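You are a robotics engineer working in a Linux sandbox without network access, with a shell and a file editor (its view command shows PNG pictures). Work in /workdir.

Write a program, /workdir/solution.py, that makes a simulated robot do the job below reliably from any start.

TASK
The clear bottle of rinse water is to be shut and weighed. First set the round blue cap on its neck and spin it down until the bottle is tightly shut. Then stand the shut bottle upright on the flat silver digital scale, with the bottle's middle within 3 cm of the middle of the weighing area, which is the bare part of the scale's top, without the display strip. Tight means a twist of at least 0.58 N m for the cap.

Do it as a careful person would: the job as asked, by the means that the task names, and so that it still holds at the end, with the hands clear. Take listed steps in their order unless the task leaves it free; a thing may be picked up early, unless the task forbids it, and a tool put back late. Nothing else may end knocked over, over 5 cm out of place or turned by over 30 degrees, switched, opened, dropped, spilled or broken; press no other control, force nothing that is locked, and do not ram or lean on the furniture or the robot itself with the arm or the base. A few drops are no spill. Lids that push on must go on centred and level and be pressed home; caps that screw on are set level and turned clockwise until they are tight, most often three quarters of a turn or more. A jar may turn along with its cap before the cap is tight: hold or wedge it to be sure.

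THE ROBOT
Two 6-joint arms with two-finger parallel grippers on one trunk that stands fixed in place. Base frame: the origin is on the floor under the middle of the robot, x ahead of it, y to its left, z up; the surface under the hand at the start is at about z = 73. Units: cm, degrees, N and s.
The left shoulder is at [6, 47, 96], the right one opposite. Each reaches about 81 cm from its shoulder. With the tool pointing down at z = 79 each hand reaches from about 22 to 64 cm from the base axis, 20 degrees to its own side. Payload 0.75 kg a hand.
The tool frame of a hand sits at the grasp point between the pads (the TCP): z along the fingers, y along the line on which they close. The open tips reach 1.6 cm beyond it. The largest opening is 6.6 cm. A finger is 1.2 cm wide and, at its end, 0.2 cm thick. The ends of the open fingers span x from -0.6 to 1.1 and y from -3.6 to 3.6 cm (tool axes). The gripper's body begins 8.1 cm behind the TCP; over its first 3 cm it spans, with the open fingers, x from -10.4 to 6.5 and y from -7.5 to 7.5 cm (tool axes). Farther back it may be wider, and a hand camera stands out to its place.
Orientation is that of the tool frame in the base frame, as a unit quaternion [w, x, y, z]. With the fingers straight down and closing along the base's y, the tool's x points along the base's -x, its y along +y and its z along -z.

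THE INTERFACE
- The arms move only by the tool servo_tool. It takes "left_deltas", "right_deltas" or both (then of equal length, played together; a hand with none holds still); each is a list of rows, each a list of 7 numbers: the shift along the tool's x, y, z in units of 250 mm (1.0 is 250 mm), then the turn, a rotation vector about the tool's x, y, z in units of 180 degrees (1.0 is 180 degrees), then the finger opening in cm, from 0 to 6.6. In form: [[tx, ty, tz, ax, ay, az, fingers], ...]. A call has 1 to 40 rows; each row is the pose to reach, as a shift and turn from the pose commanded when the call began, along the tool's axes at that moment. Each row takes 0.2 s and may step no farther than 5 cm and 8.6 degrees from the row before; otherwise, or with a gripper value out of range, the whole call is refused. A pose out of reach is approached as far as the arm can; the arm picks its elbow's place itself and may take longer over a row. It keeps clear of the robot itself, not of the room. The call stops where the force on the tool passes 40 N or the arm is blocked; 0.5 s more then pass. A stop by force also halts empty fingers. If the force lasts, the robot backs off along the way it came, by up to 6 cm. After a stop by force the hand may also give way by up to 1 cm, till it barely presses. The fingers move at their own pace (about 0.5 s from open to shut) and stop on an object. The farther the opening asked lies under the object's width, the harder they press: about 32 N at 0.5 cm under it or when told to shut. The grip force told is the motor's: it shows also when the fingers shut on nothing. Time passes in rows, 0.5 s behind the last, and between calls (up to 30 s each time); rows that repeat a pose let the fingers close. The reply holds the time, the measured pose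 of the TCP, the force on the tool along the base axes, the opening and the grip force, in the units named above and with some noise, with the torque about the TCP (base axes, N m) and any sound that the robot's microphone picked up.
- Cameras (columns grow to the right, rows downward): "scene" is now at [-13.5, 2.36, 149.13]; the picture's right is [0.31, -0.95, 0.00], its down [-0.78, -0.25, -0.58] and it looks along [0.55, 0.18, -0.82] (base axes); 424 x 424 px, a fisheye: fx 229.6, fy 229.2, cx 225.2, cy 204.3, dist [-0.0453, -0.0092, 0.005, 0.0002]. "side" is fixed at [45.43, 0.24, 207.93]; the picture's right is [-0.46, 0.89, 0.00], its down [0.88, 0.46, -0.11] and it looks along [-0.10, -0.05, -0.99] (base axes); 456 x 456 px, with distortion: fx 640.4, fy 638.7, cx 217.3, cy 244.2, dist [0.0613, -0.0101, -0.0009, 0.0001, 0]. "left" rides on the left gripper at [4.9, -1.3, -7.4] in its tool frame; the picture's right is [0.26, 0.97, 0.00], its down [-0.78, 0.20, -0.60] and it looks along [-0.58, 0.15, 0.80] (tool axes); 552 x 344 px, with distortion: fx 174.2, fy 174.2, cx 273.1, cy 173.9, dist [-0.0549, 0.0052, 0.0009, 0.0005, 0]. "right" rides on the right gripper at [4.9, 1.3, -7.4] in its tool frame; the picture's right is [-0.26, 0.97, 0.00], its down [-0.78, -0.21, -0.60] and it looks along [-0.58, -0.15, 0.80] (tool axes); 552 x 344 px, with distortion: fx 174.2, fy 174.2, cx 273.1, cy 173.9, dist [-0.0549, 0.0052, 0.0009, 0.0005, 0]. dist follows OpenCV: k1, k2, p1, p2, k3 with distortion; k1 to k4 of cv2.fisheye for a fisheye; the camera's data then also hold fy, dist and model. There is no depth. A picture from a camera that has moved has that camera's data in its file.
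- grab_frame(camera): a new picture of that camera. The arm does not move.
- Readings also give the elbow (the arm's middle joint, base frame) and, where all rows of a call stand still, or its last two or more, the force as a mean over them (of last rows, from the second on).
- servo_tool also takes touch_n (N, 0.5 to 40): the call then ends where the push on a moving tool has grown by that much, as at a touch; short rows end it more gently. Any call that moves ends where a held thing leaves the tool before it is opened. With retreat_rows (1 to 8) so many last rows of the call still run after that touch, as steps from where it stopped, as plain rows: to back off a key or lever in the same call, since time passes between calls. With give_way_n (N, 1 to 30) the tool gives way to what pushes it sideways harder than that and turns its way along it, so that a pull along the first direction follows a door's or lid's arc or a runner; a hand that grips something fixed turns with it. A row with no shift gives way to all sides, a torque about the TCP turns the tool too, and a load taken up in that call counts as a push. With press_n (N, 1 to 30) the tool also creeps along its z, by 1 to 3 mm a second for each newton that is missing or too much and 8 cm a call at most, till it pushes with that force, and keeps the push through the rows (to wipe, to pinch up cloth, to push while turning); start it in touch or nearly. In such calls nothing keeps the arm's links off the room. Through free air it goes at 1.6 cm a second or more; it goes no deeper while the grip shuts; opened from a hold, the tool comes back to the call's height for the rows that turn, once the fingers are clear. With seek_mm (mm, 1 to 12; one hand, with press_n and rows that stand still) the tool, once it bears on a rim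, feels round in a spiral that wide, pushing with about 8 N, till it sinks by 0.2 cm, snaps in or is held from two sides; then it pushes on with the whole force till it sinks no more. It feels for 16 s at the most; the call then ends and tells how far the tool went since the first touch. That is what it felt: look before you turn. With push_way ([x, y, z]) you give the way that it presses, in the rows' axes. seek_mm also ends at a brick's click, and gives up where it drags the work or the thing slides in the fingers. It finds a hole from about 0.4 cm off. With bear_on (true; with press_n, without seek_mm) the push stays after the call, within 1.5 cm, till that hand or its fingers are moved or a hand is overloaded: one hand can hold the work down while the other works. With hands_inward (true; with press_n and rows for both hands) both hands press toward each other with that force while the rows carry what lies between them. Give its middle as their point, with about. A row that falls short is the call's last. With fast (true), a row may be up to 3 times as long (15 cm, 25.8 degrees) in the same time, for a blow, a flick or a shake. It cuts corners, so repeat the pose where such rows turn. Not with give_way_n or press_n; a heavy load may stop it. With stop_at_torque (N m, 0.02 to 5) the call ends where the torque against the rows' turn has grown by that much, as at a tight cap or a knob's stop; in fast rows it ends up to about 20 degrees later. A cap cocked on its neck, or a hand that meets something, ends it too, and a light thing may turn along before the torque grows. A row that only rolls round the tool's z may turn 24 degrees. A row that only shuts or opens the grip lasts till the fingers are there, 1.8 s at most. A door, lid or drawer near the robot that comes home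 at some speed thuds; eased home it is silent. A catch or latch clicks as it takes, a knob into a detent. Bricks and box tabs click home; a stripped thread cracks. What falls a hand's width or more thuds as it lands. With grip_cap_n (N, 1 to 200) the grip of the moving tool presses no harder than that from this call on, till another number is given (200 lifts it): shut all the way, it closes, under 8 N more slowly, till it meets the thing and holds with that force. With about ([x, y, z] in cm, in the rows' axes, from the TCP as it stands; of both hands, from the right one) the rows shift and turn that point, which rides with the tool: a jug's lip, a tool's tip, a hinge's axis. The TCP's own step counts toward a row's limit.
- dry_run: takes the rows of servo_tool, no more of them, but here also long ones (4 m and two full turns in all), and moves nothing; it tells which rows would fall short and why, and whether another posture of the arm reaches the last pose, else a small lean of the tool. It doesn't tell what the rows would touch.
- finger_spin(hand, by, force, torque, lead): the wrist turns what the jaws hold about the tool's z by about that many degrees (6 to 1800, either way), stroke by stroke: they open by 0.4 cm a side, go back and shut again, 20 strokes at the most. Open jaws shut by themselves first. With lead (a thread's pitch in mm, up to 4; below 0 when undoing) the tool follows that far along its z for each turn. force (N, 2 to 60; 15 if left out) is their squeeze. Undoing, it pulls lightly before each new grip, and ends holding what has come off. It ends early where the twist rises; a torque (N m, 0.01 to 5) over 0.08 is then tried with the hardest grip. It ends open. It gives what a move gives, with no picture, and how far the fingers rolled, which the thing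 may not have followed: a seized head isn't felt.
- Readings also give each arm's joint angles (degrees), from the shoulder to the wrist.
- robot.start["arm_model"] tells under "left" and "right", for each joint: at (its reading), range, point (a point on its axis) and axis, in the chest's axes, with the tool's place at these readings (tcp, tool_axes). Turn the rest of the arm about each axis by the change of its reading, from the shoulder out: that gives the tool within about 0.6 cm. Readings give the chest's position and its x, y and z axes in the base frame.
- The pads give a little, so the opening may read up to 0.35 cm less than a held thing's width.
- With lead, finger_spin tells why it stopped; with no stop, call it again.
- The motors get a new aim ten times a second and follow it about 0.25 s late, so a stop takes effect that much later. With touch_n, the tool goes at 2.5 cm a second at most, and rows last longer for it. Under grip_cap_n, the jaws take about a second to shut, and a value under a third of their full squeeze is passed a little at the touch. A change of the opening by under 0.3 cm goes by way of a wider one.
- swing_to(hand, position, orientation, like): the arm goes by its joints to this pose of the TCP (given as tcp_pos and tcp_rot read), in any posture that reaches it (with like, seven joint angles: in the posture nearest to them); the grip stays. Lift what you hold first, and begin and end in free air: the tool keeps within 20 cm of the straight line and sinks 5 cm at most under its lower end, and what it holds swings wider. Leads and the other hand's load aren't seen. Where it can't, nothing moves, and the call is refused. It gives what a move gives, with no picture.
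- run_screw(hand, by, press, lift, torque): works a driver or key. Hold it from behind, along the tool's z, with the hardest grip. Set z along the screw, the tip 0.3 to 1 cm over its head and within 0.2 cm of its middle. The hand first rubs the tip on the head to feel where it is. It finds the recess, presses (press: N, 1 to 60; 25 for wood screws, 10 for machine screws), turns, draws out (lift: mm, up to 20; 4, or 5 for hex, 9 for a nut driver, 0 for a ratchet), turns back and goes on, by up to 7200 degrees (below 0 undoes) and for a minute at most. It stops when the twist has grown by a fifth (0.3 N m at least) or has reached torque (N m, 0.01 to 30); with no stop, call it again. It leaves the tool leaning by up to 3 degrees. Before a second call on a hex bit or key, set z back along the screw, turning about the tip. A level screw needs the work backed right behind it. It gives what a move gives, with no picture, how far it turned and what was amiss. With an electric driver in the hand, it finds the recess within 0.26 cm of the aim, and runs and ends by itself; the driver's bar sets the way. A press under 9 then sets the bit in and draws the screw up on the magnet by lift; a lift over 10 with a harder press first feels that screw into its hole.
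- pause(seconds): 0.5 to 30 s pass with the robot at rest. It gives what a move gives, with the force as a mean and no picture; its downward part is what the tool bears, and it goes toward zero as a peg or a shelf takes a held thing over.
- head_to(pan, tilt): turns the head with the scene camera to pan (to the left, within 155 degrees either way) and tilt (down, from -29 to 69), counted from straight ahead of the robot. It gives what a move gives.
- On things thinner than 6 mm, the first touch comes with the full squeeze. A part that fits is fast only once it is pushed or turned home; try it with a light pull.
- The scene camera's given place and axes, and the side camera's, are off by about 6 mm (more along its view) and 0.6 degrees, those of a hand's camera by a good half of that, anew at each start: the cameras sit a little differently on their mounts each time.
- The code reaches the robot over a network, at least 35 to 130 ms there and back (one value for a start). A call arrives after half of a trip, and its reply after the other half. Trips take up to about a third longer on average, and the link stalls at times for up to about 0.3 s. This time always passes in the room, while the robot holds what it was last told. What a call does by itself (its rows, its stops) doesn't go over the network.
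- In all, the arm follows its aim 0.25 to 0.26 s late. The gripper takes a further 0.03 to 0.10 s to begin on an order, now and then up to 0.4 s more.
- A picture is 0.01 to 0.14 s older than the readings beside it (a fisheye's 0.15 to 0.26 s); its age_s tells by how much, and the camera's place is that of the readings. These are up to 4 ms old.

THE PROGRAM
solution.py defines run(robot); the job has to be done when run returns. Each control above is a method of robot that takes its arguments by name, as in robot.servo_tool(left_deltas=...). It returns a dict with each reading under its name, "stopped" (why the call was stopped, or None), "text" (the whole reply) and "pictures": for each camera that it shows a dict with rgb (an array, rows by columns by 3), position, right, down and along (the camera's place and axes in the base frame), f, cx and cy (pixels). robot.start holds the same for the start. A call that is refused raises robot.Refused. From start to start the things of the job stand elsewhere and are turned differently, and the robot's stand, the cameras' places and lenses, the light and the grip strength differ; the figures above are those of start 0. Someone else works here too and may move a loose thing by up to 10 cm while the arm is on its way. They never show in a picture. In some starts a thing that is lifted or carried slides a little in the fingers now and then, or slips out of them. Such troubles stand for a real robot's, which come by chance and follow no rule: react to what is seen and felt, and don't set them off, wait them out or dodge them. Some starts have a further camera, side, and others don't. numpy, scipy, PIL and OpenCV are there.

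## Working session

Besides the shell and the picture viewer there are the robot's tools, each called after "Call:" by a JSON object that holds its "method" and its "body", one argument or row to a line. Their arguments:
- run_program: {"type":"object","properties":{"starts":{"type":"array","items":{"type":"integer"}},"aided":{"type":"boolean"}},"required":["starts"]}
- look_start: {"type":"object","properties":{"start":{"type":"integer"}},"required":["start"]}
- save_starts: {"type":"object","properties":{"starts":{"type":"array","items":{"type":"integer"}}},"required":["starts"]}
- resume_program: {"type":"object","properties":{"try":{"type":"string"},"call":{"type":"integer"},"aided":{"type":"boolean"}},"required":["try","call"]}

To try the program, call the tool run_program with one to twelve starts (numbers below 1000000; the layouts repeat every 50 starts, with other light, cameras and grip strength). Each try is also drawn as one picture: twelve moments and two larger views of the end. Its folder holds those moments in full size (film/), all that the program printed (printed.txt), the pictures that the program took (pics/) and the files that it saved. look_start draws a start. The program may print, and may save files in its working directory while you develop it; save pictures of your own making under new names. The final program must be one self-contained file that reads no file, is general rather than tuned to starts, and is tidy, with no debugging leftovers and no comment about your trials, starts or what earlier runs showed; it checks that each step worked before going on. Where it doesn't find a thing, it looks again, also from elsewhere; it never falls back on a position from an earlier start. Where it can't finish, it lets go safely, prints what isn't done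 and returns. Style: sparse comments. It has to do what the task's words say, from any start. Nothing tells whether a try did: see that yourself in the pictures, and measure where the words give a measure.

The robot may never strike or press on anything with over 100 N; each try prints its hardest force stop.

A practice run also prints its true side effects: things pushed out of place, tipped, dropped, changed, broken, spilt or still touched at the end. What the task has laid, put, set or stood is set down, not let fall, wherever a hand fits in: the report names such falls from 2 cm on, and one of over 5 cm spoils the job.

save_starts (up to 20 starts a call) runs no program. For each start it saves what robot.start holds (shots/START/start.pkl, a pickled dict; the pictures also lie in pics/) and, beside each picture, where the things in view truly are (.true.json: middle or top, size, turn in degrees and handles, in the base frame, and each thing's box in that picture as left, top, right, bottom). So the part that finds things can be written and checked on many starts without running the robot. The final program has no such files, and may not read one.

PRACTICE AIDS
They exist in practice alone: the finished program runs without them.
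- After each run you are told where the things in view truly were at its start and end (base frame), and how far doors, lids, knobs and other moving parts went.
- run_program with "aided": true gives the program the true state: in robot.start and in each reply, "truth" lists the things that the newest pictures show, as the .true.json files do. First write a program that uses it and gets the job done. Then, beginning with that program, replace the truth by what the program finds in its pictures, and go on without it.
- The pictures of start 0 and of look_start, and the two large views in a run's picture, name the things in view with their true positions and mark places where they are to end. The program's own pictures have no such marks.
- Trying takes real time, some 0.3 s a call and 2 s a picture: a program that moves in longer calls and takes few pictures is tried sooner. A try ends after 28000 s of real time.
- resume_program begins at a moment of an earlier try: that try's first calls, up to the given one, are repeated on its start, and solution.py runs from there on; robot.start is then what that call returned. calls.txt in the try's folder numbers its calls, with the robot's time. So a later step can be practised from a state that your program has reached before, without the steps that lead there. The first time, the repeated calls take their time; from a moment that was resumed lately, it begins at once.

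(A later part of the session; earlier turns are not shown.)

Call:
{"method": "run_program", "body": {
  "starts": [43,44,5,8,10,24,38,858,1572,1885,41,47],
  "aided": true
}}

```text
start 43: the program ran to its end; ended at 245 s after 171 calls; force stops 0; side effects: none; picture: runs/032_start43/film.png
truly, at the start (base frame, cm): lab bottle middle [47.2, -0.8, 79.8], turned -28.0 degrees; digital scale pan top [47.1, -16.0, 74.8], turned -90.0 degrees; digital scale tare button middle [36.7, -21.5, 74.9], slid to -0.0 (shut 0.0, open 0.2); digital scale middle [45.3, -16.0, 73.9], turned -90.0 degrees; cap middle [39.0, 18.0, 74.3], turned -90.0 degrees; glass tube middle [62.8, -5.8, 78.8], turned -90.0 degrees; glass tube middle [62.8, 1.4, 78.8], turned -90.0 degrees; blue tube stand middle [62.8, -6.0, 75.5], turned -90.0 degrees; glass tube middle [75.5, -12.8, 95.5], turned -90.0 degrees; glass tube middle [75.5, -15.7, 95.5], turned -90.0 degrees; glass tube middle [75.5, -10.0, 95.5], turned -90.0 degrees; glass tube middle [75.5, -18.5, 95.5], turned -90.0 degrees; glass tube middle [75.5, -21.3, 95.5], turned -90.0 degrees; glass tube middle [75.3, 15.2, 101.0], turned -90.0 degrees; glass tube middle [75.3, -1.8, 101.0], turned -90.0 degrees; glass tube middle [75.3, 12.4, 101.0], turned -90.0 degrees
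truly, at the end (base frame, cm): lab bottle middle [47.1, -15.7, 81.6], turned -38.0 degrees; digital scale pan top [47.1, -16.0, 74.8], turned -90.0 degrees; cap middle [47.1, -15.7, 87.7], turned -127.0 degrees; digital scale tare button middle [36.7, -21.5, 74.9], slid to -0.0 (shut 0.0, open 0.2); digital scale middle [45.3, -16.0, 73.9], turned -90.0 degrees; reject pot middle [64.3, -30.0, 77.3], turned -90.0 degrees; lint-free wipe middle [62.5, 33.7, 73.1], its own corners [[55.2, 41.6, 73.1], [54.8, 26.9, 73.2], [69.5, 26.1, 73.1], [69.9, 40.8, 73.1]], 100% lying open; pipette comb middle [60.0, 59.0, 81.5], turned -90.0 degrees; swap button middle [60.0, -62.0, 79.8], slid to -0.0 (shut 0.0, open 0.4); glass tube middle [75.5, -27.0, 95.5], turned -90.0 degrees; glass tube middle [75.5, -24.2, 95.5], turned -90.0 degrees; glass tube middle [75.5, -21.3, 95.5], turned -90.0 degrees; hex key middle [61.8, 15.0, 73.2], turned -70.0 degrees; glass tube middle [75.5, -18.5, 95.5], turned -90.0 degrees; glass tube middle [78.6, -27.0, 95.5], turned -90.0 degrees; glass tube middle [78.6, -24.2, 95.5], turned -90.0 degrees
truly, parts that move: digital scale tare button slides from 0 (shut) to 2 (open) mm: -0 at the start, -0 to -0 on the way, -0 at the end; reset button slides from 0 (shut) to 4 (open) mm: -0 at the start, -0 to -0 on the way, -0 at the end; middle left machine door turns from 0 (shut) to 100 (open) degrees: 0 at the start, 0 to 0 on the way, 0 at the end; far left machine door turns from 0 (shut) to 100 (open) degrees: 0 at the start, 0 to 0 on the way, 0 at the end; main switch turns from 0 (shut) to 90 (open) degrees: 90 at the start, 90 to 90 on the way, 90 at the end; swap button slides from 0 (shut) to 4 (open) mm: -0 at the start, -0 to -0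 on the way, -0 at the end
leg left [0.0, -0.0, -0.2, -0.0, 0.1, 0.1, 0.0] 
leg right [0.0, 0.0, -0.1, 0.0, 0.2, 0.0, 0.2] 
leg right [0.0, 0.1, 0.5, 0.5] 
leg right [0.0, -0.1, -0.1, -0.3, -0.2, -0.0, -0.0, 0.0, 0.0]

start 44: the program ran to its end; ended at 267 s after 180 calls; force stops 0; side effects: none; picture: runs/032_start44/film.png
truly, at the start (base frame, cm): lab bottle middle [42.5, -3.0, 79.8], turned 23.0 degrees; digital scale pan top [49.1, -21.0, 74.8], turned -90.0 degrees; cap middle [39.0, 13.0, 74.3], turned -90.0 degrees; digital scale tare button middle [38.7, -26.5, 74.9], slid to -0.0 (shut 0.0, open 0.2); digital scale middle [47.3, -21.0, 73.9], turned -90.0 degrees; glass tube middle [64.8, -10.8, 78.8], turned -90.0 degrees; glass tube middle [64.8, -3.6, 78.8], turned -90.0 degrees; hex key middle [63.8, 10.0, 73.2], turned -70.0 degrees; blue tube stand middle [64.8, -11.0, 75.5], turned -90.0 degrees; lint-free wipe middle [62.5, 28.7, 73.1], its own corners [[55.2, 36.6, 73.1], [54.8, 21.9, 73.2], [69.5, 21.1, 73.1], [69.9, 35.8, 73.1]], 100% lying open; glass tube middle [75.3, 10.2, 101.0], turned -90.0 degrees; glass tube middle [75.5, -17.8, 95.5], turned -90.0 degrees; glass tube middle [75.5, -15.0, 95.5], turned -90.0 degrees; glass tube middle [75.5, -20.7, 95.5], turned -90.0 degrees; glass tube middle [75.3, 7.4, 101.0], turned -90.0 degrees; glass tube middle [75.5, -23.5, 95.5], turned -90.0 degrees
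truly, at the end (base frame, cm): lab bottle middle [48.6, -20.9, 81.6], turned 10.0 degrees; digital scale pan top [49.1, -21.0, 74.8], turned -90.0 degrees; cap middle [48.6, -20.9, 87.7], turned -135.0 degrees; digital scale tare button middle [38.7, -26.5, 74.9], slid to -0.0 (shut 0.0, open 0.2); digital scale middle [47.3, -21.0, 73.9], turned -90.0 degrees; pipette comb middle [60.0, 54.0, 81.5], turned -90.0 degrees; reject pot middle [66.3, -35.0, 77.3], turned -90.0 degrees; lint-free wipe middle [62.5, 28.7, 73.1], its own corners [[55.2, 36.6, 73.1], [54.8, 21.9, 73.2], [69.5, 21.1, 73.1], [69.9, 35.8, 73.1]], 100% lying open; glass tube middle [75.5, -32.0, 95.5], turned -90.0 degrees; feed button middle [60.0, -61.0, 79.8], slid to -0.0 (shut 0.0, open 0.4); glass tube middle [75.5, -29.2, 95.5], turned -90.0 degrees; glass tube middle [75.5, -26.3, 95.5], turned -90.0 degrees; glass tube middle [75.5, -23.5, 95.5], turned -90.0 degrees; main switch middle [68.2, -55.5, 80.4], turned to 90.0 degrees (shut 0.0, open 90.0); glass tube middle [75.5, -20.7, 95.5], turned -90.0 degrees; glass tube middle [64.8, -10.8, 78.8], turned -90.0 degrees
truly, parts that move: digital scale tare button slides from 0 (shut) to 2 (open) mm: -0 at the start, -0 to -0 on the way, -0 at the end; main switch turns from 0 (shut) to 90 (open) degrees: 90 at the start, 90 to 90 on the way, 90 at the end; middle left machine door turns from 0 (shut) to 100 (open) degrees: 0 at the start, 0 to 0 on the way, 0 at the end; far left machine door turns from 0 (shut) to 100 (open) degrees: 0 at the start, 0 to 0 on the way, 0 at the end; reset button slides from 0 (shut) to 4 (open) mm: -0 at the start, -0 to -0 on the way, -0 at the end; feed button slides from 0 (shut) to 4 (open)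 mm: -0 at the start, -0 to -0 on the way, -0 at the end
leg left [0.0, -0.1, -0.1, 0.0, 0.0, 0.0, 0.1, 0.1, 0.1] 
leg right [0.0, 0.5, 0.5, 0.6, 0.7, 0.6] 
leg right [0.0, -0.0, -0.0, 0.0, 0.0, 0.0, 0.0] 
leg right [0.0, -0.0, -0.0, -0.1, -0.1, -0.2, -0.1, -0.2, -0.2]

start 5: the program ran to its end; ended at 256 s after 175 calls; force stops 0; side effects: none; picture: runs/032_start5/film.png
truly, at the start (base frame, cm): lab bottle middle [38.9, -6.1, 79.8], turned -13.0 degrees; digital scale pan top [49.3, -28.9, 74.8], turned -90.0 degrees; cap middle [44.0, 13.0, 74.3], turned -90.0 degrees; digital scale tare button middle [38.9, -34.4, 74.9], slid to -0.0 (shut 0.0, open 0.2); digital scale middle [47.5, -28.9, 73.9], turned -90.0 degrees; hex key middle [64.0, 2.1, 73.2], turned -70.0 degrees; glass tube middle [65.0, -18.7, 78.8], turned -90.0 degrees; glass tube middle [65.0, -11.5, 78.8], turned -90.0 degrees; blue tube stand middle [65.0, -18.9, 75.5], turned -90.0 degrees
truly, at the end (base frame, cm): lab bottle middle [49.0, -29.1, 81.6], turned -39.0 degrees; digital scale pan top [49.3, -28.9, 74.8], turned -90.0 degrees; cap middle [49.0, -29.1, 87.7], turned -136.0 degrees; digital scale tare button middle [38.9, -34.4, 74.9], slid to -0.0 (shut 0.0, open 0.2); digital scale middle [47.5, -28.9, 73.9], turned -90.0 degrees; reject pot middle [66.5, -42.9, 77.3], turned -90.0 degrees; pipette comb middle [65.0, 54.0, 81.5], turned -90.0 degrees; reset button middle [65.0, -55.0, 79.8], slid to -0.0 (shut 0.0, open 0.4); glass tube middle [65.0, -18.7, 78.8], turned -90.0 degrees; lint-free wipe middle [67.5, 28.7, 73.1], its own corners [[60.2, 36.6, 73.1], [59.8, 21.8, 73.2], [74.5, 21.1, 73.1], [74.9, 35.8, 73.1]], 100% lying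 open; blue tube stand middle [65.0, -18.9, 75.5], turned -90.0 degrees; glass tube middle [65.0, -11.5, 78.8], turned -90.0 degrees; glass tube middle [80.5, -32.0, 95.5], turned -90.0 degrees; glass tube middle [80.5, -29.2, 95.5], turned -90.0 degrees; glass tube middle [80.5, -26.4, 95.5], turned -90.0 degrees; glass tube middle [80.5, -23.5, 95.5], turned -90.0 degrees
truly, parts that move: digital scale tare button slides from 0 (shut) to 2 (open) mm: -0 at the start, -0 to -0 on the way, -0 at the end; swap button slides from 0 (shut) to 4 (open) mm: -0 at the start, -0 to -0 on the way, -0 at the end; middle left machine door turns from 0 (shut) to 100 (open) degrees: 0 at the start, 0 to 0 on the way, 0 at the end; far left machine door turns from 0 (shut) to 100 (open) degrees: 0 at the start, 0 to 0 on the way, 0 at the end; reset button slides from 0 (shut) to 4 (open) mm: -0 at the start, -0 to -0 on the way, -0 at the end; main switch turns from 0 (shut) to 90 (open) degrees: 90 at the start, 90 to 90 on the way, 90 at the end; feed button slides from 0 (shut) to 4 (open) mm: -0 at the start, -0 to -0 on the way, -0 at the end
leg left [0.0, -0.1, -0.0, 0.0, 0.2, 0.2, 0.3, 0.3, 0.2] 
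leg right [0.0, 0.3, 0.2, 0.3, 0.1, 0.1, -0.1] 
leg right [0.0, 0.1, 0.3, 0.4, 0.5, 0.6, 0.7, 0.8, 0.9, 0.9] 
leg right [0.0, -0.1, -0.1, -0.1, 0.1, 0.1, 0.1, 0.2]

start 8: the program ran to its end; ended at 349 s after 246 calls; force stops 0; side effects: none; picture: runs/032_start8/film.png
truly, at the start (base frame, cm): lab bottle middle [54.2, 3.4, 79.8], turned 169.0 degrees; digital scale pan top [51.4, -26.0, 74.8], turned -90.0 degrees; cap middle [39.0, 8.0, 74.3], turned -90.0 degrees; digital scale tare button middle [41.0, -31.5, 74.9], slid to -0.0 (shut 0.0, open 0.2); digital scale middle [49.6, -26.0, 73.9], turned -90.0 degrees; lint-free wipe middle [62.5, 23.7, 73.1], its own corners [[55.2, 31.6, 73.1], [54.8, 16.9, 73.2], [69.5, 16.1, 73.1], [69.9, 30.8, 73.1]], 100% lying open; glass tube middle [75.3, 5.2, 101.0], turned -90.0 degrees; glass tube middle [67.1, -15.8, 78.8], turned -90.0 degrees; glass tube middle [67.1, -8.6, 78.8], turned -90.0 degrees; glass tube middle [75.3, 2.4, 101.0], turned -90.0 degrees; hex key middle [66.1, 5.0, 73.2], turned -70.0 degrees; glass tube middle [75.3, -0.5, 101.0], turned -90.0 degrees; glass tube middle [75.3, -11.8, 101.0], turned -90.0 degrees; glass tube middle [75.3, -9.0, 101.0], turned -90.0 degrees; glass tube middle [75.3, -6.1, 101.0], turned -90.0 degrees; blue tube stand middle [67.1, -16.0, 75.5], turned -90.0 degrees
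truly, at the end (base frame, cm): lab bottle middle [51.0, -25.7, 81.6], turned 123.0 degrees; digital scale pan top [51.4, -26.0, 74.8], turned -90.0 degrees; cap middle [51.0, -25.7, 87.7], turned -101.0 degrees; digital scale tare button middle [41.0, -31.5, 74.9], slid to -0.0 (shut 0.0, open 0.2); digital scale middle [49.6, -26.0, 73.9], turned -90.0 degrees; pipette comb middle [60.0, 49.0, 81.5], turned -90.0 degrees; reset button middle [60.0, -60.0, 79.8], slid to -0.0 (shut 0.0, open 0.4); reject pot middle [68.5, -40.0, 77.3], turned -90.0 degrees; lint-free wipe middle [62.5, 23.7, 73.1], its own corners [[55.2, 31.6, 73.1], [54.8, 16.9, 73.2], [69.5, 16.1, 73.1], [69.9, 30.8, 73.1]], 100% lying open; glass tube middle [75.5, -37.0, 95.5], turned -90.0 degrees; glass tube middle [75.5, -34.2, 95.5], turned -90.0 degrees; glass tube middle [75.5, -31.3, 95.5], turned -90.0 degrees; glass tube middle [75.5, -28.5, 95.5], turned -90.0 degrees; glass tube middle [75.5, -25.7, 95.5], turned -90.0 degrees; glass tube middle [67.1, -15.8, 78.8], turned -90.0 degrees; glass tube middle [75.5, -22.8, 95.5], turned -90.0 degrees
truly, parts that move: digital scale tare button slides from 0 (shut) to 2 (open) mm: -0 at the start, -0 to -0 on the way, -0 at the end; middle left machine door turns from 0 (shut) to 100 (open) degrees: 0 at the start, 0 to 0 on the way, 0 at the end; far left machine door turns from 0 (shut) to 100 (open) degrees: 0 at the start, 0 to 0 on the way, 0 at the end; feed button slides from 0 (shut) to 4 (open) mm: -0 at the start, -0 to -0 on the way, -0 at the end; reset button slides from 0 (shut) to 4 (open) mm: -0 at the start, -0 to -0 on the way, -0 at the end
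leg left [0.0, 0.0, 0.1, 0.1, 0.1, 0.2, 0.0, 0.1, 0.2, 0.2, 0.2] 
leg left [0.0, 1.3, 1.8] stopped in row 2 (left hand): the held thing left the tool; the commanded pose is now the measured one
Setback: the left arm stopped in row 2 (left hand): the held thing left the tool; the commanded pose is now the measured one
leg left [0.0, 0.2, 0.2, 0.3, 0.3, 0.4, 0.7, 0.8, 0.9] 
leg right [0.0, 0.1, 0.1, 0.1, 0.2, 0.4, 0.5, 0.5] 
leg right [0.0, -0.0, -0.0, -0.2, -0.3, -0.2, -0.4, -0.3, -0.2]

start 10: the program ran to its end; ended at 244 s after 170 calls; force stops 0; side effects: none; picture: runs/032_start10/film.png
truly, at the start (base frame, cm): lab bottle middle [39.9, 3.9, 79.8], turned -50.0 degrees; digital scale pan top [49.3, -19.5, 74.8], turned -90.0 degrees; cap middle [44.0, 18.0, 74.3], turned -90.0 degrees; hex key middle [64.0, 11.5, 73.2], turned -70.0 degrees; glass tube middle [65.0, -2.1, 78.8], turned -90.0 degrees; digital scale tare button middle [38.9, -25.0, 74.9], slid to -0.0 (shut 0.0, open 0.2); digital scale middle [47.5, -19.5, 73.9], turned -90.0 degrees; glass tube middle [65.0, -9.3, 78.8], turned -90.0 degrees; lint-free wipe middle [67.5, 33.7, 73.1], its own corners [[60.2, 41.6, 73.1], [59.8, 26.8, 73.2], [74.5, 26.1, 73.1], [74.9, 40.8, 73.1]], 100% lying open; glass tube middle [80.3, 15.2, 101.0], turned -90.0 degrees; glass tube middle [80.3, 12.4, 101.0], turned -90.0 degrees; glass tube middle [80.3, 9.5, 101.0], turned -90.0 degrees; glass tube middle [80.3, 6.7, 101.0], turned -90.0 degrees; blue tube stand middle [65.0, -9.5, 75.5], turned -90.0 degrees; glass tube middle [80.3, 3.8, 101.0], turned -90.0 degrees; glass tube middle [80.3, 1.0, 101.0], turned -90.0 degrees
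truly, at the end (base frame, cm): lab bottle middle [48.9, -19.6, 81.6], turned -73.0 degrees; digital scale pan top [49.3, -19.5, 74.8], turned -90.0 degrees; cap middle [48.9, -19.6, 87.7], turned -114.0 degrees; digital scale tare button middle [38.9, -25.0, 74.9], slid to -0.0 (shut 0.0, open 0.2); digital scale middle [47.5, -19.5, 73.9], turned -90.0 degrees; reject pot middle [66.5, -33.5, 77.3], turned -90.0 degrees; lint-free wipe middle [67.5, 33.7, 73.1], its own corners [[60.2, 41.6, 73.1], [59.8, 26.8, 73.2], [74.5, 26.1, 73.1], [74.9, 40.8, 73.1]], 100% lying open; pipette comb middle [65.0, 59.0, 81.5], turned -90.0 degrees; main switch middle [73.2, -50.5, 80.4], turned to 90.0 degrees (shut 0.0, open 90.0); glass tube middle [65.0, -9.3, 78.8], turned -90.0 degrees; hex key middle [64.0, 11.5, 73.2], turned -70.0 degrees; glass tube middle [80.5, -27.0, 95.5], turned -90.0 degrees; blue tube stand middle [65.0, -9.5, 75.5], turned -90.0 degrees; glass tube middle [80.5, -24.2, 95.5], turned -90.0 degrees
truly, parts that move: digital scale tare button slides from 0 (shut) to 2 (open) mm: -0 at the start, -0 to -0 on the way, -0 at the end; feed button slides from 0 (shut) to 4 (open) mm: -0 at the start, -0 to -0 on the way, -0 at the end; main switch turns from 0 (shut) to 90 (open) degrees: 90 at the start, 90 to 90 on the way, 90 at the end; middle left machine door turns from 0 (shut) to 100 (open) degrees: 0 at the start, 0 to 0 on the way, 0 at the end; far left machine door turns from 0 (shut) to 100 (open) degrees: 0 at the start, 0 to 0 on the way, 0 at the end; reset button slides from 0 (shut) to 4 (open) mm: -0 at the start, -0 to -0 on the way, -0 at the end; swap button slides from 0 (shut) to 4 (open) mm: -0 at the start, -0 to -0 on the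 way, -0 at the end
leg left [0.0, -0.1, 0.1, 0.2, 0.3, 0.4, 0.4] 
leg right [0.0, 0.7, 1.0, 1.0] 
leg right [0.0, 0.0, 0.1, 0.2, 0.3, 0.4, 0.4] 
leg right [0.0, -0.1, 0.0, 0.2, 0.2, 0.2, 0.2, 0.2]

start 24: the program ran to its end; ended at 289 s after 187 calls; force stops 0; side effects: none; picture: runs/032_start24/film.png
truly, at the start (base frame, cm): lab bottle middle [48.7, 7.4, 79.8], turned -13.0 degrees; digital scale pan top [45.8, -16.0, 74.8], turned -90.0 degrees; cap middle [34.0, 18.0, 74.3], turned -90.0 degrees; glass tube middle [70.3, 15.2, 101.0], turned -90.0 degrees; glass tube middle [70.3, 12.4, 101.0], turned -90.0 degrees; glass tube middle [70.3, 9.5, 101.0], turned -90.0 degrees; glass tube middle [70.3, 6.7, 101.0], turned -90.0 degrees; digital scale tare button middle [35.4, -21.5, 74.9], slid to -0.0 (shut 0.0, open 0.2); hex key middle [60.5, 15.0, 73.2], turned -70.0 degrees; glass tube middle [70.3, 3.9, 101.0], turned -90.0 degrees; glass tube middle [61.5, 1.4, 78.8], turned -90.0 degrees; lint-free wipe middle [57.5, 33.7, 73.1], its own corners [[50.2, 41.6, 73.1], [49.8, 26.8, 73.2], [64.5, 26.1, 73.1], [64.9, 40.8, 73.1]], 100% lying open; glass tube middle [70.3, 1.0, 101.0], turned -90.0 degrees; digital scale middle [44.0, -16.0, 73.9], turned -90.0 degrees; glass tube middle [70.3, -1.8, 101.0], turned -90.0 degrees; glass tube middle [61.5, -5.8, 78.8], turned -90.0 degrees
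truly, at the end (base frame, cm): lab bottle middle [45.5, -16.2, 81.6], turned -48.0 degrees; digital scale pan top [45.8, -16.0, 74.8], turned -90.0 degrees; cap middle [45.5, -16.2, 87.7], turned -109.0 degrees; digital scale tare button middle [35.4, -21.5, 74.9], slid to -0.0 (shut 0.0, open 0.2); reset button middle [55.0, -50.0, 79.8], slid to -0.0 (shut 0.0, open 0.4); digital scale middle [44.0, -16.0, 73.9], turned -90.0 degrees; lint-free wipe middle [57.5, 33.7, 73.1], its own corners [[50.2, 41.6, 73.1], [49.8, 26.8, 73.2], [64.5, 26.1, 73.1], [64.9, 40.8, 73.1]], 100% lying open; feed button middle [55.0, -56.0, 79.8], slid to -0.0 (shut 0.0, open 0.4); pipette comb middle [55.0, 59.0, 81.5], turned -90.0 degrees; reject pot middle [63.0, -30.0, 77.3], turned -90.0 degrees; glass tube middle [70.5, -27.0, 95.5], turned -90.0 degrees; glass tube middle [70.5, -24.2, 95.5], turned -90.0 degrees; swap button middle [55.0, -62.0, 79.8], slid to -0.0 (shut 0.0, open 0.4); glass tube middle [70.5, -21.4, 95.5], turned -90.0 degrees; glass tube middle [73.5, -27.0, 95.5], turned -90.0 degrees; glass tube middle [70.5, -18.5, 95.5], turned -90.0 degrees
truly, parts that move: digital scale tare button slides from 0 (shut) to 2 (open) mm: -0 at the start, -0 to -0 on the way, -0 at the end; main switch turns from 0 (shut) to 90 (open) degrees: 90 at the start, 90 to 90 on the way, 90 at the end; far left machine door turns from 0 (shut) to 100 (open) degrees: 0 at the start, 0 to 0 on the way, 0 at the end; reset button slides from 0 (shut) to 4 (open) mm: -0 at the start, -0 to -0 on the way, -0 at the end; feed button slides from 0 (shut) to 4 (open) mm: -0 at the start, -0 to -0 on the way, -0 at the end; swap button slides from 0 (shut) to 4 (open) mm: -0 at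 the start, -0 to -0 on the way, -0 at the end
leg left [0.0, 0.1, 0.2, 0.2, 0.2, 0.4, 0.3] 
leg left [0.0, -0.1, 0.0, 0.1, 0.2, 0.2, 0.2, 0.3] 
leg right [0.0, 0.1, 0.5, 0.6] 
leg right [0.0, -0.1, -0.1, 0.0, 0.1, 0.2, 0.1, 0.1, 0.2]

start 38: the program ran to its end; ended at 299 s after 204 calls; force stops 0; side effects: none; picture: runs/032_start38/film.png
truly, at the start (base frame, cm): lab bottle middle [52.7, 1.9, 79.8], turned 28.0 degrees; digital scale pan top [49.3, -17.8, 74.8], turned -90.0 degrees; cap middle [44.0, 13.0, 74.3], turned -90.0 degrees; digital scale tare button middle [38.9, -23.3, 74.9], slid to -0.0 (shut 0.0, open 0.2); hex key middle [64.0, 13.2, 73.2], turned -70.0 degrees; glass tube middle [65.0, -0.4, 78.8], turned -90.0 degrees; digital scale middle [47.5, -17.8, 73.9], turned -90.0 degrees; lint-free wipe middle [67.5, 28.7, 73.1], its own corners [[60.2, 36.6, 73.1], [59.8, 21.9, 73.2], [74.5, 21.1, 73.1], [74.9, 35.8, 73.1]], 100% lying open; glass tube middle [65.0, -7.6, 78.8], turned -90.0 degrees; glass tube middle [80.3, 10.2, 101.0], turned -90.0 degrees; glass tube middle [80.3, 7.4, 101.0], turned -90.0 degrees
truly, at the end (base frame, cm): lab bottle middle [48.7, -17.8, 81.6], turned -7.0 degrees; digital scale pan top [49.3, -17.8, 74.8], turned -90.0 degrees; cap middle [48.7, -17.8, 87.7], turned -112.0 degrees; digital scale tare button middle [38.9, -23.3, 74.9], slid to -0.0 (shut 0.0, open 0.2); digital scale middle [47.5, -17.8, 73.9], turned -90.0 degrees; reject pot middle [66.5, -31.8, 77.3], turned -90.0 degrees; pipette comb middle [65.0, 54.0, 81.5], turned -90.0 degrees; lint-free wipe middle [67.5, 28.7, 73.1], its own corners [[60.2, 36.6, 73.1], [59.8, 21.9, 73.2], [74.5, 21.1,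 73.1], [74.9, 35.8, 73.1]], 100% lying open; glass tube middle [80.5, -32.0, 95.5], turned -90.0 degrees; glass tube middle [65.0, -7.6, 78.8], turned -90.0 degrees; glass tube middle [80.5, -29.2, 95.5], turned -90.0 degrees; hex key middle [64.0, 13.2, 73.2], turned -70.0 degrees; glass tube middle [80.5, -26.3, 95.5], turned -90.0 degrees; glass tube middle [80.5, -23.5, 95.5], turned -90.0 degrees; blue tube stand middle [65.0, -7.8, 75.5], turned -90.0 degrees; glass tube middle [80.5, -20.7, 95.5], turned -90.0 degrees
truly, parts that move: digital scale tare button slides from 0 (shut) to 2 (open) mm: -0 at the start, -0 to -0 on the way, -0 at the end; middle left machine door turns from 0 (shut) to 100 (open) degrees: 0 at the start, 0 to 0 on the way, 0 at the end; far left machine door turns from 0 (shut) to 100 (open) degrees: 0 at the start, 0 to 0 on the way, 0 at the end; main switch turns from 0 (shut) to 90 (open) degrees: 90 at the start, 90 to 90 on the way, 90 at the end; reset button slides from 0 (shut) to 4 (open) mm: -0 at the start, -0 to -0 on the way, -0 at the end; feed button slides from 0 (shut) to 4 (open) mm: -0 at the start, -0 to -0 on the way, -0 at the end
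leg left [0.0, -0.0, 0.0, 0.2, 0.3, 0.4, 0.5, 0.6, 0.7] 
leg left [0.0, -0.4, -0.1, -0.1, 0.2, 0.3, 0.4, 0.5] 
leg right [0.0, -0.0, 0.1, 0.2, 0.3, 0.5] 
leg right [0.0, 0.1, 0.2, 0.1, 0.2, 0.3, 0.2, 0.1]

start 858: the program ran to its end; ended at 318 s after 200 calls; force stops 0; side effects: none; picture: runs/032_start858/film.png
truly, at the start (base frame, cm): lab bottle middle [54.2, 3.4, 79.8], turned 169.0 degrees; digital scale pan top [51.4, -26.0, 74.8], turned -90.0 degrees; cap middle [39.0, 8.0, 74.3], turned -90.0 degrees; digital scale tare button middle [41.0, -31.5, 74.9], slid to -0.0 (shut 0.0, open 0.2); digital scale middle [49.6, -26.0, 73.9], turned -90.0 degrees; glass tube middle [75.3, 5.2, 101.0], turned -90.0 degrees; glass tube middle [75.3, 2.4, 101.0], turned -90.0 degrees; lint-free wipe middle [62.5, 23.7, 73.1], its own corners [[55.2, 31.6, 73.1], [54.8, 16.8, 73.2], [69.5, 16.1, 73.1], [69.9, 30.8, 73.1]], 100% lying open; glass tube middle [75.3, -0.5, 101.0], turned -90.0 degrees
truly, at the end (base frame, cm): lab bottle middle [51.0, -25.9, 81.6], turned 119.0 degrees; digital scale pan top [51.4, -26.0, 74.8], turned -90.0 degrees; cap middle [51.0, -25.9, 87.7], turned -94.0 degrees; digital scale tare button middle [41.0, -31.5, 74.9], slid to -0.0 (shut 0.0, open 0.2); digital scale middle [49.6, -26.0, 73.9], turned -90.0 degrees; pipette comb middle [60.0, 49.0, 81.5], turned -90.0 degrees; reject pot middle [68.5, -40.0, 77.3], turned -90.0 degrees; glass tube middle [75.5, -37.0, 95.5], turned -90.0 degrees; glass tube middle [75.5, -34.2, 95.5], turned -90.0 degrees; lint-free wipe middle [62.5, 23.7, 73.1], its own corners [[55.2, 31.6, 73.1], [54.8, 16.8, 73.2], [69.5, 16.1, 73.1], [69.9, 30.8, 73.1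]], 100% lying open; glass tube middle [75.5, -31.4, 95.5], turned -90.0 degrees; glass tube middle [75.5, -28.5, 95.5], turned -90.0 degrees; glass tube middle [75.5, -25.7, 95.5], turned -90.0 degrees; glass tube middle [67.1, -15.8, 78.8], turned -90.0 degrees; glass tube middle [75.5, -22.8, 95.5], turned -90.0 degrees; glass tube middle [78.6, -34.2, 95.5], turned -90.0 degrees
truly, parts that move: digital scale tare button slides from 0 (shut) to 2 (open) mm: -0 at the start, -0 to -0 on the way, -0 at the end; middle left machine door turns from 0 (shut) to 100 (open) degrees: 0 at the start, 0 to 0 on the way, 0 at the end; far left machine door turns from 0 (shut) to 100 (open) degrees: 0 at the start, 0 to 0 on the way, 0 at the end; main switch turns from 0 (shut) to 90 (open) degrees: 90 at the start, 90 to 90 on the way, 90 at the end; reset button slides from 0 (shut) to 4 (open) mm: -0 at the start, -0 to -0 on the way, -0 at the end
leg left [0.0, 0.0, 0.0, 0.2, 0.4, 0.4, 0.5, 0.6, 0.6, 0.8, 0.9] 
leg left [0.0, -0.1, 0.2, 0.3, 0.2, 0.5, 0.6, 0.6, 0.8] 
leg right [0.0, -0.2, -0.2, -0.0, -0.2, -0.1, 0.1, 0.0, 0.0] 
leg right [0.0, -0.1, -0.1, -0.2, -0.2, -0.2, -0.3, -0.5, -0.4]

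start 1572: the program ran to its end; ended at 371 s after 231 calls; force stops 0; side effects: none; picture: runs/032_start1572/film.png
truly, at the start (base frame, cm): lab bottle middle [53.2, 7.3, 79.8], turned -13.0 degrees; digital scale pan top [56.1, -16.0, 74.8], turned -90.0 degrees; cap middle [44.0, 18.0, 74.3], turned -90.0 degrees; digital scale tare button middle [45.7, -21.5, 74.9], slid to -0.0 (shut 0.0, open 0.2); digital scale middle [54.3, -16.0, 73.9], turned -90.0 degrees; glass tube middle [80.3, 15.2, 101.0], turned -90.0 degrees; hex key middle [70.8, 15.0, 73.2], turned -70.0 degrees; glass tube middle [80.3, 12.4, 101.0], turned -90.0 degrees; lint-free wipe middle [67.5, 33.7, 73.1], its own corners [[60.2, 41.6, 73.1], [59.8, 26.8, 73.2], [74.5, 26.1, 73.1], [74.9, 40.8, 73.1]], 100% lying open; glass tube middle [80.3, 9.5, 101.0], turned -90.0 degrees; glass tube middle [71.8, 1.4, 78.8], turned -90.0 degrees; glass tube middle [71.8, -5.8, 78.8], turned -90.0 degrees; glass tube middle [80.3, 6.7, 101.0], turned -90.0 degrees
truly, at the end (base frame, cm): lab bottle middle [55.5, -16.8, 81.6], turned -51.0 degrees; digital scale pan top [56.1, -16.0, 74.8], turned -90.0 degrees; cap middle [55.5, -16.8, 87.7], turned -89.0 degrees; digital scale tare button middle [45.7, -21.5, 74.9], slid to -0.0 (shut 0.0, open 0.2); reset button middle [65.0, -50.0, 79.8], slid to -0.0 (shut 0.0, open 0.4); digital scale middle [54.3, -16.0, 73.9], turned -90.0 degrees; feed button middle [65.0, -56.0, 79.8], slid to -0.0 (shut 0.0, open 0.4); lint-free wipe middle [67.5, 33.7, 73.1], its own corners [[60.2, 41.6, 73.1], [59.8, 26.8, 73.2], [74.5, 26.1, 73.1], [74.9, 40.8, 73.1]], 100% lying open; pipette comb middle [65.0, 59.0, 81.5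], turned -90.0 degrees; main switch middle [73.2, -50.5, 80.4], turned to 90.0 degrees (shut 0.0, open 90.0); reject pot middle [73.3, -30.0, 77.3], turned -90.0 degrees; glass tube middle [80.5, -27.0, 95.5], turned -90.0 degrees; glass tube middle [80.5, -24.2, 95.5], turned -90.0 degrees; glass tube middle [80.5, -21.4, 95.5], turned -90.0 degrees
truly, parts that move: digital scale tare button slides from 0 (shut) to 2 (open) mm: -0 at the start, -0 to -0 on the way, -0 at the end; reset button slides from 0 (shut) to 4 (open) mm: -0 at the start, -0 to -0 on the way, -0 at the end; feed button slides from 0 (shut) to 4 (open) mm: -0 at the start, -0 to -0 on the way, -0 at the end; swap button slides from 0 (shut) to 4 (open) mm: -0 at the start, -0 to -0 on the way, -0 at the end; main switch turns from 0 (shut) to 90 (open) degrees: 90 at the start, 90 to 90 on the way, 90 at the end; middle left machine door turns from 0 (shut) to 100 (open) degrees: 0 at the start, 0 to 0 on the way, 0 at the end; far left machine door turns from 0 (shut) to 100 (open) degrees: 0 at the start, 0 to 0 on the way, 0 at the end; lift switch turns from 0 (shut) to 60 (open) degrees: 0 at the start, 0 to 0 on the way, 0 at the end
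leg left [0.0, -0.0, -0.0, -0.1, -0.1, -0.1, -0.1] 
leg left [0.0, -0.1, 0.1, 0.2, 1.4, 1.9] stopped in row 2 (left hand): the held thing left the tool; the commanded pose is now the measured one
Setback: the left arm stopped in row 2 (left hand): the held thing left the tool; the commanded pose is now the measured one
leg left [0.0, -0.0, -0.1, -0.1] 
leg right [0.0, -0.0, 0.2, 0.2, 0.3, 0.4] 
leg right [0.0, -0.1, -0.2, -0.0, -0.1, -0.2, -0.2, -0.3, -0.3]

start 1885: the program ran to its end; ended at 329 s after 204 calls; force stops 0; side effects: none; picture: runs/032_start1885/film.png
truly, at the start (base frame, cm): lab bottle middle [48.3, 12.2, 79.8], turned 130.0 degrees; digital scale pan top [44.3, -21.2, 74.8], turned -90.0 degrees; cap middle [39.0, 18.0, 74.3], turned -90.0 degrees; digital scale tare button middle [33.9, -26.7, 74.9], slid to -0.0 (shut 0.0, open 0.2); digital scale middle [42.5, -21.2, 73.9], turned -90.0 degrees; glass tube middle [60.0, -3.8, 78.8], turned -90.0 degrees; glass tube middle [75.3, 15.2, 101.0], turned -90.0 degrees; glass tube middle [60.0, -11.0, 78.8], turned -90.0 degrees; glass tube middle [75.3, 12.4, 101.0], turned -90.0 degrees; glass tube middle [75.3, 9.5, 101.0], turned -90.0 degrees; hex key middle [59.0, 9.8, 73.2], turned -70.0 degrees; glass tube middle [75.3, 6.7, 101.0], turned -90.0 degrees
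truly, at the end (base frame, cm): lab bottle middle [44.5, -20.8, 81.6], turned 81.0 degrees; digital scale pan top [44.3, -21.2, 74.8], turned -90.0 degrees; cap middle [44.5, -20.8, 87.7], turned -107.0 degrees; digital scale tare button middle [33.9, -26.7, 74.9], slid to -0.0 (shut 0.0, open 0.2); digital scale middle [42.5, -21.2, 73.9], turned -90.0 degrees; reject pot middle [61.5, -35.2, 77.3], turned -90.0 degrees; lint-free wipe middle [62.5, 33.7, 73.1], its own corners [[55.2, 41.6, 73.1], [54.8, 26.9, 73.2], [69.5, 26.1, 73.1], [69.9, 40.8, 73.1]], 100% lying open; pipette comb middle [60.0, 59.0, 81.5], turned -90.0 degrees; glass tube middle [60.0, -11.0, 78.8], turned -90.0 degrees; swap button middle [60.0, -62.0, 79.8], slid to -0.0 (shut 0.0, open 0.4); glass tube middle [75.5, -27.0, 95.5], turned -90.0 degrees; glass tube middle [75.5, -24.2, 95.5], turned -90.0 degrees; blue tube stand middle [60.0, -11.2, 75.5], turned -90.0 degrees; glass tube middle [75.5, -21.3, 95.5], turned -90.0 degrees; glass tube middle [75.5, -18.5, 95.5], turned -90.0 degrees; glass tube middle [78.6, -27.0, 95.5], turned -90.0 degrees
truly, parts that move: digital scale tare button slides from 0 (shut) to 2 (open) mm: -0 at the start, -0 to -0 on the way, -0 at the end; main switch turns from 0 (shut) to 90 (open) degrees: 90 at the start, 90 to 90 on the way, 90 at the end; middle left machine door turns from 0 (shut) to 100 (open) degrees: 0 at the start, 0 to 0 on the way, 0 at the end; far left machine door turns from 0 (shut) to 100 (open) degrees: 0 at the start, 0 to 0 on the way, 0 at the end; reset button slides from 0 (shut) to 4 (open) mm: -0 at the start, -0 to -0 on the way, -0 at the end; feed button slides from 0 (shut) to 4 (open) mm: -0 at the start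, -0 to -0 on the way, -0 at the end; swap button slides from 0 (shut) to 4 (open) mm: -0 at the start, -0 to -0 on the way, -0 at the end
leg left [0.0, -0.1, 0.0, 0.3, 0.4, 0.4, 0.5] 
leg left [0.0, 0.2, 0.4, 0.5, 0.6, 0.7, 0.7, 0.9] 
leg right [0.0, -0.1, 0.0, 0.1, 0.2, 0.1] 
leg right [0.0, 0.1, 0.1, 0.0, 0.1, 0.0, 0.1, 0.2, 0.1]

start 41: the program ran to its end; ended at 410 s after 297 calls; force stops 0; side effects: none; picture: runs/032_start41/film.png
truly, at the start (base frame, cm): lab bottle middle [41.2, -3.9, 79.8], turned 97.0 degrees; digital scale pan top [43.0, -21.0, 74.8], turned -90.0 degrees; cap middle [34.0, 13.0, 74.3], turned -90.0 degrees; digital scale tare button middle [32.6, -26.5, 74.9], slid to -0.0 (shut 0.0, open 0.2); glass tube middle [58.7, -3.6, 78.8], turned -90.0 degrees; glass tube middle [70.3, 7.4, 101.0], turned -90.0 degrees; glass tube middle [70.3, 10.2, 101.0], turned -90.0 degrees; glass tube middle [70.3, 4.5, 101.0], turned -90.0 degrees; glass tube middle [70.3, 1.7, 101.0], turned -90.0 degrees; glass tube middle [70.3, -1.1, 101.0], turned -90.0 degrees; digital scale middle [41.2, -21.0, 73.9], turned -90.0 degrees; hex key middle [57.7, 10.0, 73.2], turned -70.0 degrees; glass tube middle [70.3, -4.0, 101.0], turned -90.0 degrees; glass tube middle [58.7, -10.8, 78.8], turned -90.0 degrees; glass tube middle [70.3, -6.8, 101.0], turned -90.0 degrees; blue tube stand middle [58.7, -11.0, 75.5], turned -90.0 degrees
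truly, at the end (base frame, cm): lab bottle middle [42.4, -21.5, 81.6], turned 78.0 degrees; cap middle [42.4, -21.5, 87.7], turned -123.0 degrees; digital scale tare button middle [32.6, -26.5, 74.9], slid to -0.0 (shut 0.0, open 0.2); digital scale middle [41.2, -21.0, 73.9], turned -90.0 degrees; reject pot middle [60.2, -35.0, 77.3], turned -90.0 degrees; pipette comb middle [55.0, 54.0, 81.5], turned -90.0 degrees; reset button middle [55.0, -55.0, 79.8], slid to -0.0 (shut 0.0, open 0.4); lint-free wipe middle [57.5, 28.7, 73.1], its own corners [[50.2, 36.6, 73.1], [49.8, 21.8, 73.2], [64.5, 21.1, 73.1], [64.9, 35.8, 73.1]], 100% lying open; glass tube middle [70.5, -32.0, 95.5], turned -90.0 degrees; glass tube middle [70.5, -29.2, 95.5], turned -90.0 degrees; glass tube middle [70.5, -26.4, 95.5], turned -90.0 degrees; feed button middle [55.0, -61.0, 79.8], slid to -0.0 (shut 0.0, open 0.4); glass tube middle [70.5, -23.5, 95.5], turned -90.0 degrees; main switch middle [63.2, -55.5, 80.4], turned to 90.0 degrees (shut 0.0, open 90.0); glass tube middle [73.5, -32.0, 95.5], turned -90.0 degrees; glass tube middle [70.5, -20.7, 95.5], turned -90.0 degrees
truly, parts that move: digital scale tare button slides from 0 (shut) to 2 (open) mm: -0 at the start, -0 to -0 on the way, -0 at the end; main switch turns from 0 (shut) to 90 (open) degrees: 90 at the start, 90 to 90 on the way, 90 at the end; far left machine door turns from 0 (shut) to 100 (open) degrees: 0 at the start, 0 to 0 on the way, 0 at the end; reset button slides from 0 (shut) to 4 (open) mm: -0 at the start, -0 to -0 on the way, -0 at the end; feed button slides from 0 (shut) to 4 (open) mm: -0 at the start, -0 to -0 on the way, -0 at the end
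leg left [0.0, -0.1, -0.1, 0.0, 0.1, 0.2, 0.2, 0.2, 0.3] 
leg right [0.0, 0.5, 1.7, 1.7] stopped in row 2 (right hand): the held thing left the tool; the commanded pose is now the measured one
Setback: the right arm stopped in row 2 (right hand): the held thing left the tool; the commanded pose is now the measured one
leg right [0.0, 0.3, 1.5, 1.5] stopped in row 1 (right hand): the held thing left the tool; the commanded pose is now the measured one
Setback: the right arm stopped in row 1 (right hand): the held thing left the tool; the commanded pose is now the measured one
leg right [0.0, -0.0, 0.1, 0.3, 1.3, 1.3] 
Setback: the bottle has slid in the fingers
leg right [0.0, -0.0, 0.9, 0.9] stopped in row 1 (right hand): the held thing left the tool; the commanded pose is now the measured one
Setback: the right arm stopped in row 1 (right hand): the held thing left the tool; the commanded pose is now the measured one
leg right [0.0, -0.1, 0.1, 0.1, 0.1, 0.3, 0.3, 0.3]

start 47: the program ran to its end; ended at 295 s after 208 calls; force stops 0; side effects: none; picture: runs/032_start47/film.png
truly, at the start (base frame, cm): lab bottle middle [49.8, 4.6, 79.8], turned 77.0 degrees; digital scale pan top [44.1, -21.0, 74.8], turned -90.0 degrees; cap middle [44.0, 13.0, 74.3], turned -90.0 degrees; digital scale middle [42.3, -21.0, 73.9], turned -90.0 degrees; digital scale tare button middle [33.7, -26.5, 74.9], slid to -0.0 (shut 0.0, open 0.2); glass tube middle [59.8, -10.8, 78.8], turned -90.0 degrees; glass tube middle [59.8, -3.6, 78.8], turned -90.0 degrees; hex key middle [58.8, 10.0, 73.2], turned -70.0 degrees; blue tube stand middle [59.8, -11.0, 75.5], turned -90.0 degrees
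truly, at the end (base frame, cm): lab bottle middle [44.3, -21.2, 81.6], turned 50.0 degrees; digital scale pan top [44.1, -21.0, 74.8], turned -90.0 degrees; cap middle [44.3, -21.2, 87.7], turned -101.0 degrees; digital scale tare button middle [33.7, -26.5, 74.9], slid to -0.0 (shut 0.0, open 0.2); digital scale middle [42.3, -21.0, 73.9], turned -90.0 degrees; reject pot middle [61.3, -35.0, 77.3], turned -90.0 degrees; pipette comb middle [65.0, 54.0, 81.5], turned -90.0 degrees; glass tube middle [59.8, -10.8, 78.8], turned -90.0 degrees; lint-free wipe middle [67.5, 28.7, 73.1], its own corners [[60.2, 36.6, 73.1], [59.8, 21.8, 73.2], [74.5, 21.1, 73.1], [74.9, 35.8, 73.1]], 100% lying open; blue tube stand middle [59.8, -11.0, 75.5], turned -90.0 degrees; hex key middle [58.8, 10.0, 73.2], turned -70.0 degrees; glass tube middle [59.8, -3.6, 78.8], turned -90.0 degrees; glass tube middle [80.5, -32.0, 95.5], turned -90.0 degrees; glass tube middle [80.5, -29.2, 95.5], turned -90.0 degrees; main switch middle [73.2, -55.5, 80.4], turned to 90.0 degrees (shut 0.0, open 90.0); glass tube middle [80.5, -26.4, 95.5], turned -90.0 degrees
truly, parts that move: digital scale tare button slides from 0 (shut) to 2 (open) mm: -0 at the start, -0 to -0 on the way, -0 at the end; main switch turns from 0 (shut) to 90 (open) degrees: 90 at the start, 90 to 90 on the way, 90 at the end; middle left machine door turns from 0 (shut) to 100 (open) degrees: 0 at the start, 0 to 0 on the way, 0 at the end; far left machine door turns from 0 (shut) to 100 (open) degrees: 0 at the start, 0 to 0 on the way, 0 at the end; reset button slides from 0 (shut) to 4 (open) mm: -0 at the start, -0 to -0 on the way, -0 at the end; feed button slides from 0 (shut) to 4 (open) mm: -0 at the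 start, -0 to -0 on the way, -0 at the end
leg left [0.0, 0.0, -0.1, 0.0, 0.0, 0.1, 0.2, 0.2, 0.2] 
leg left [0.0, 0.0, 0.2, 0.3, 0.4, 0.4] 
leg right [0.0, -0.2, 0.1, 0.1, 0.2, 0.4, 0.5, 0.5] 
leg right [0.0, 0.0, 0.1, 0.2, 0.3, 0.5, 0.6, 0.5]
```

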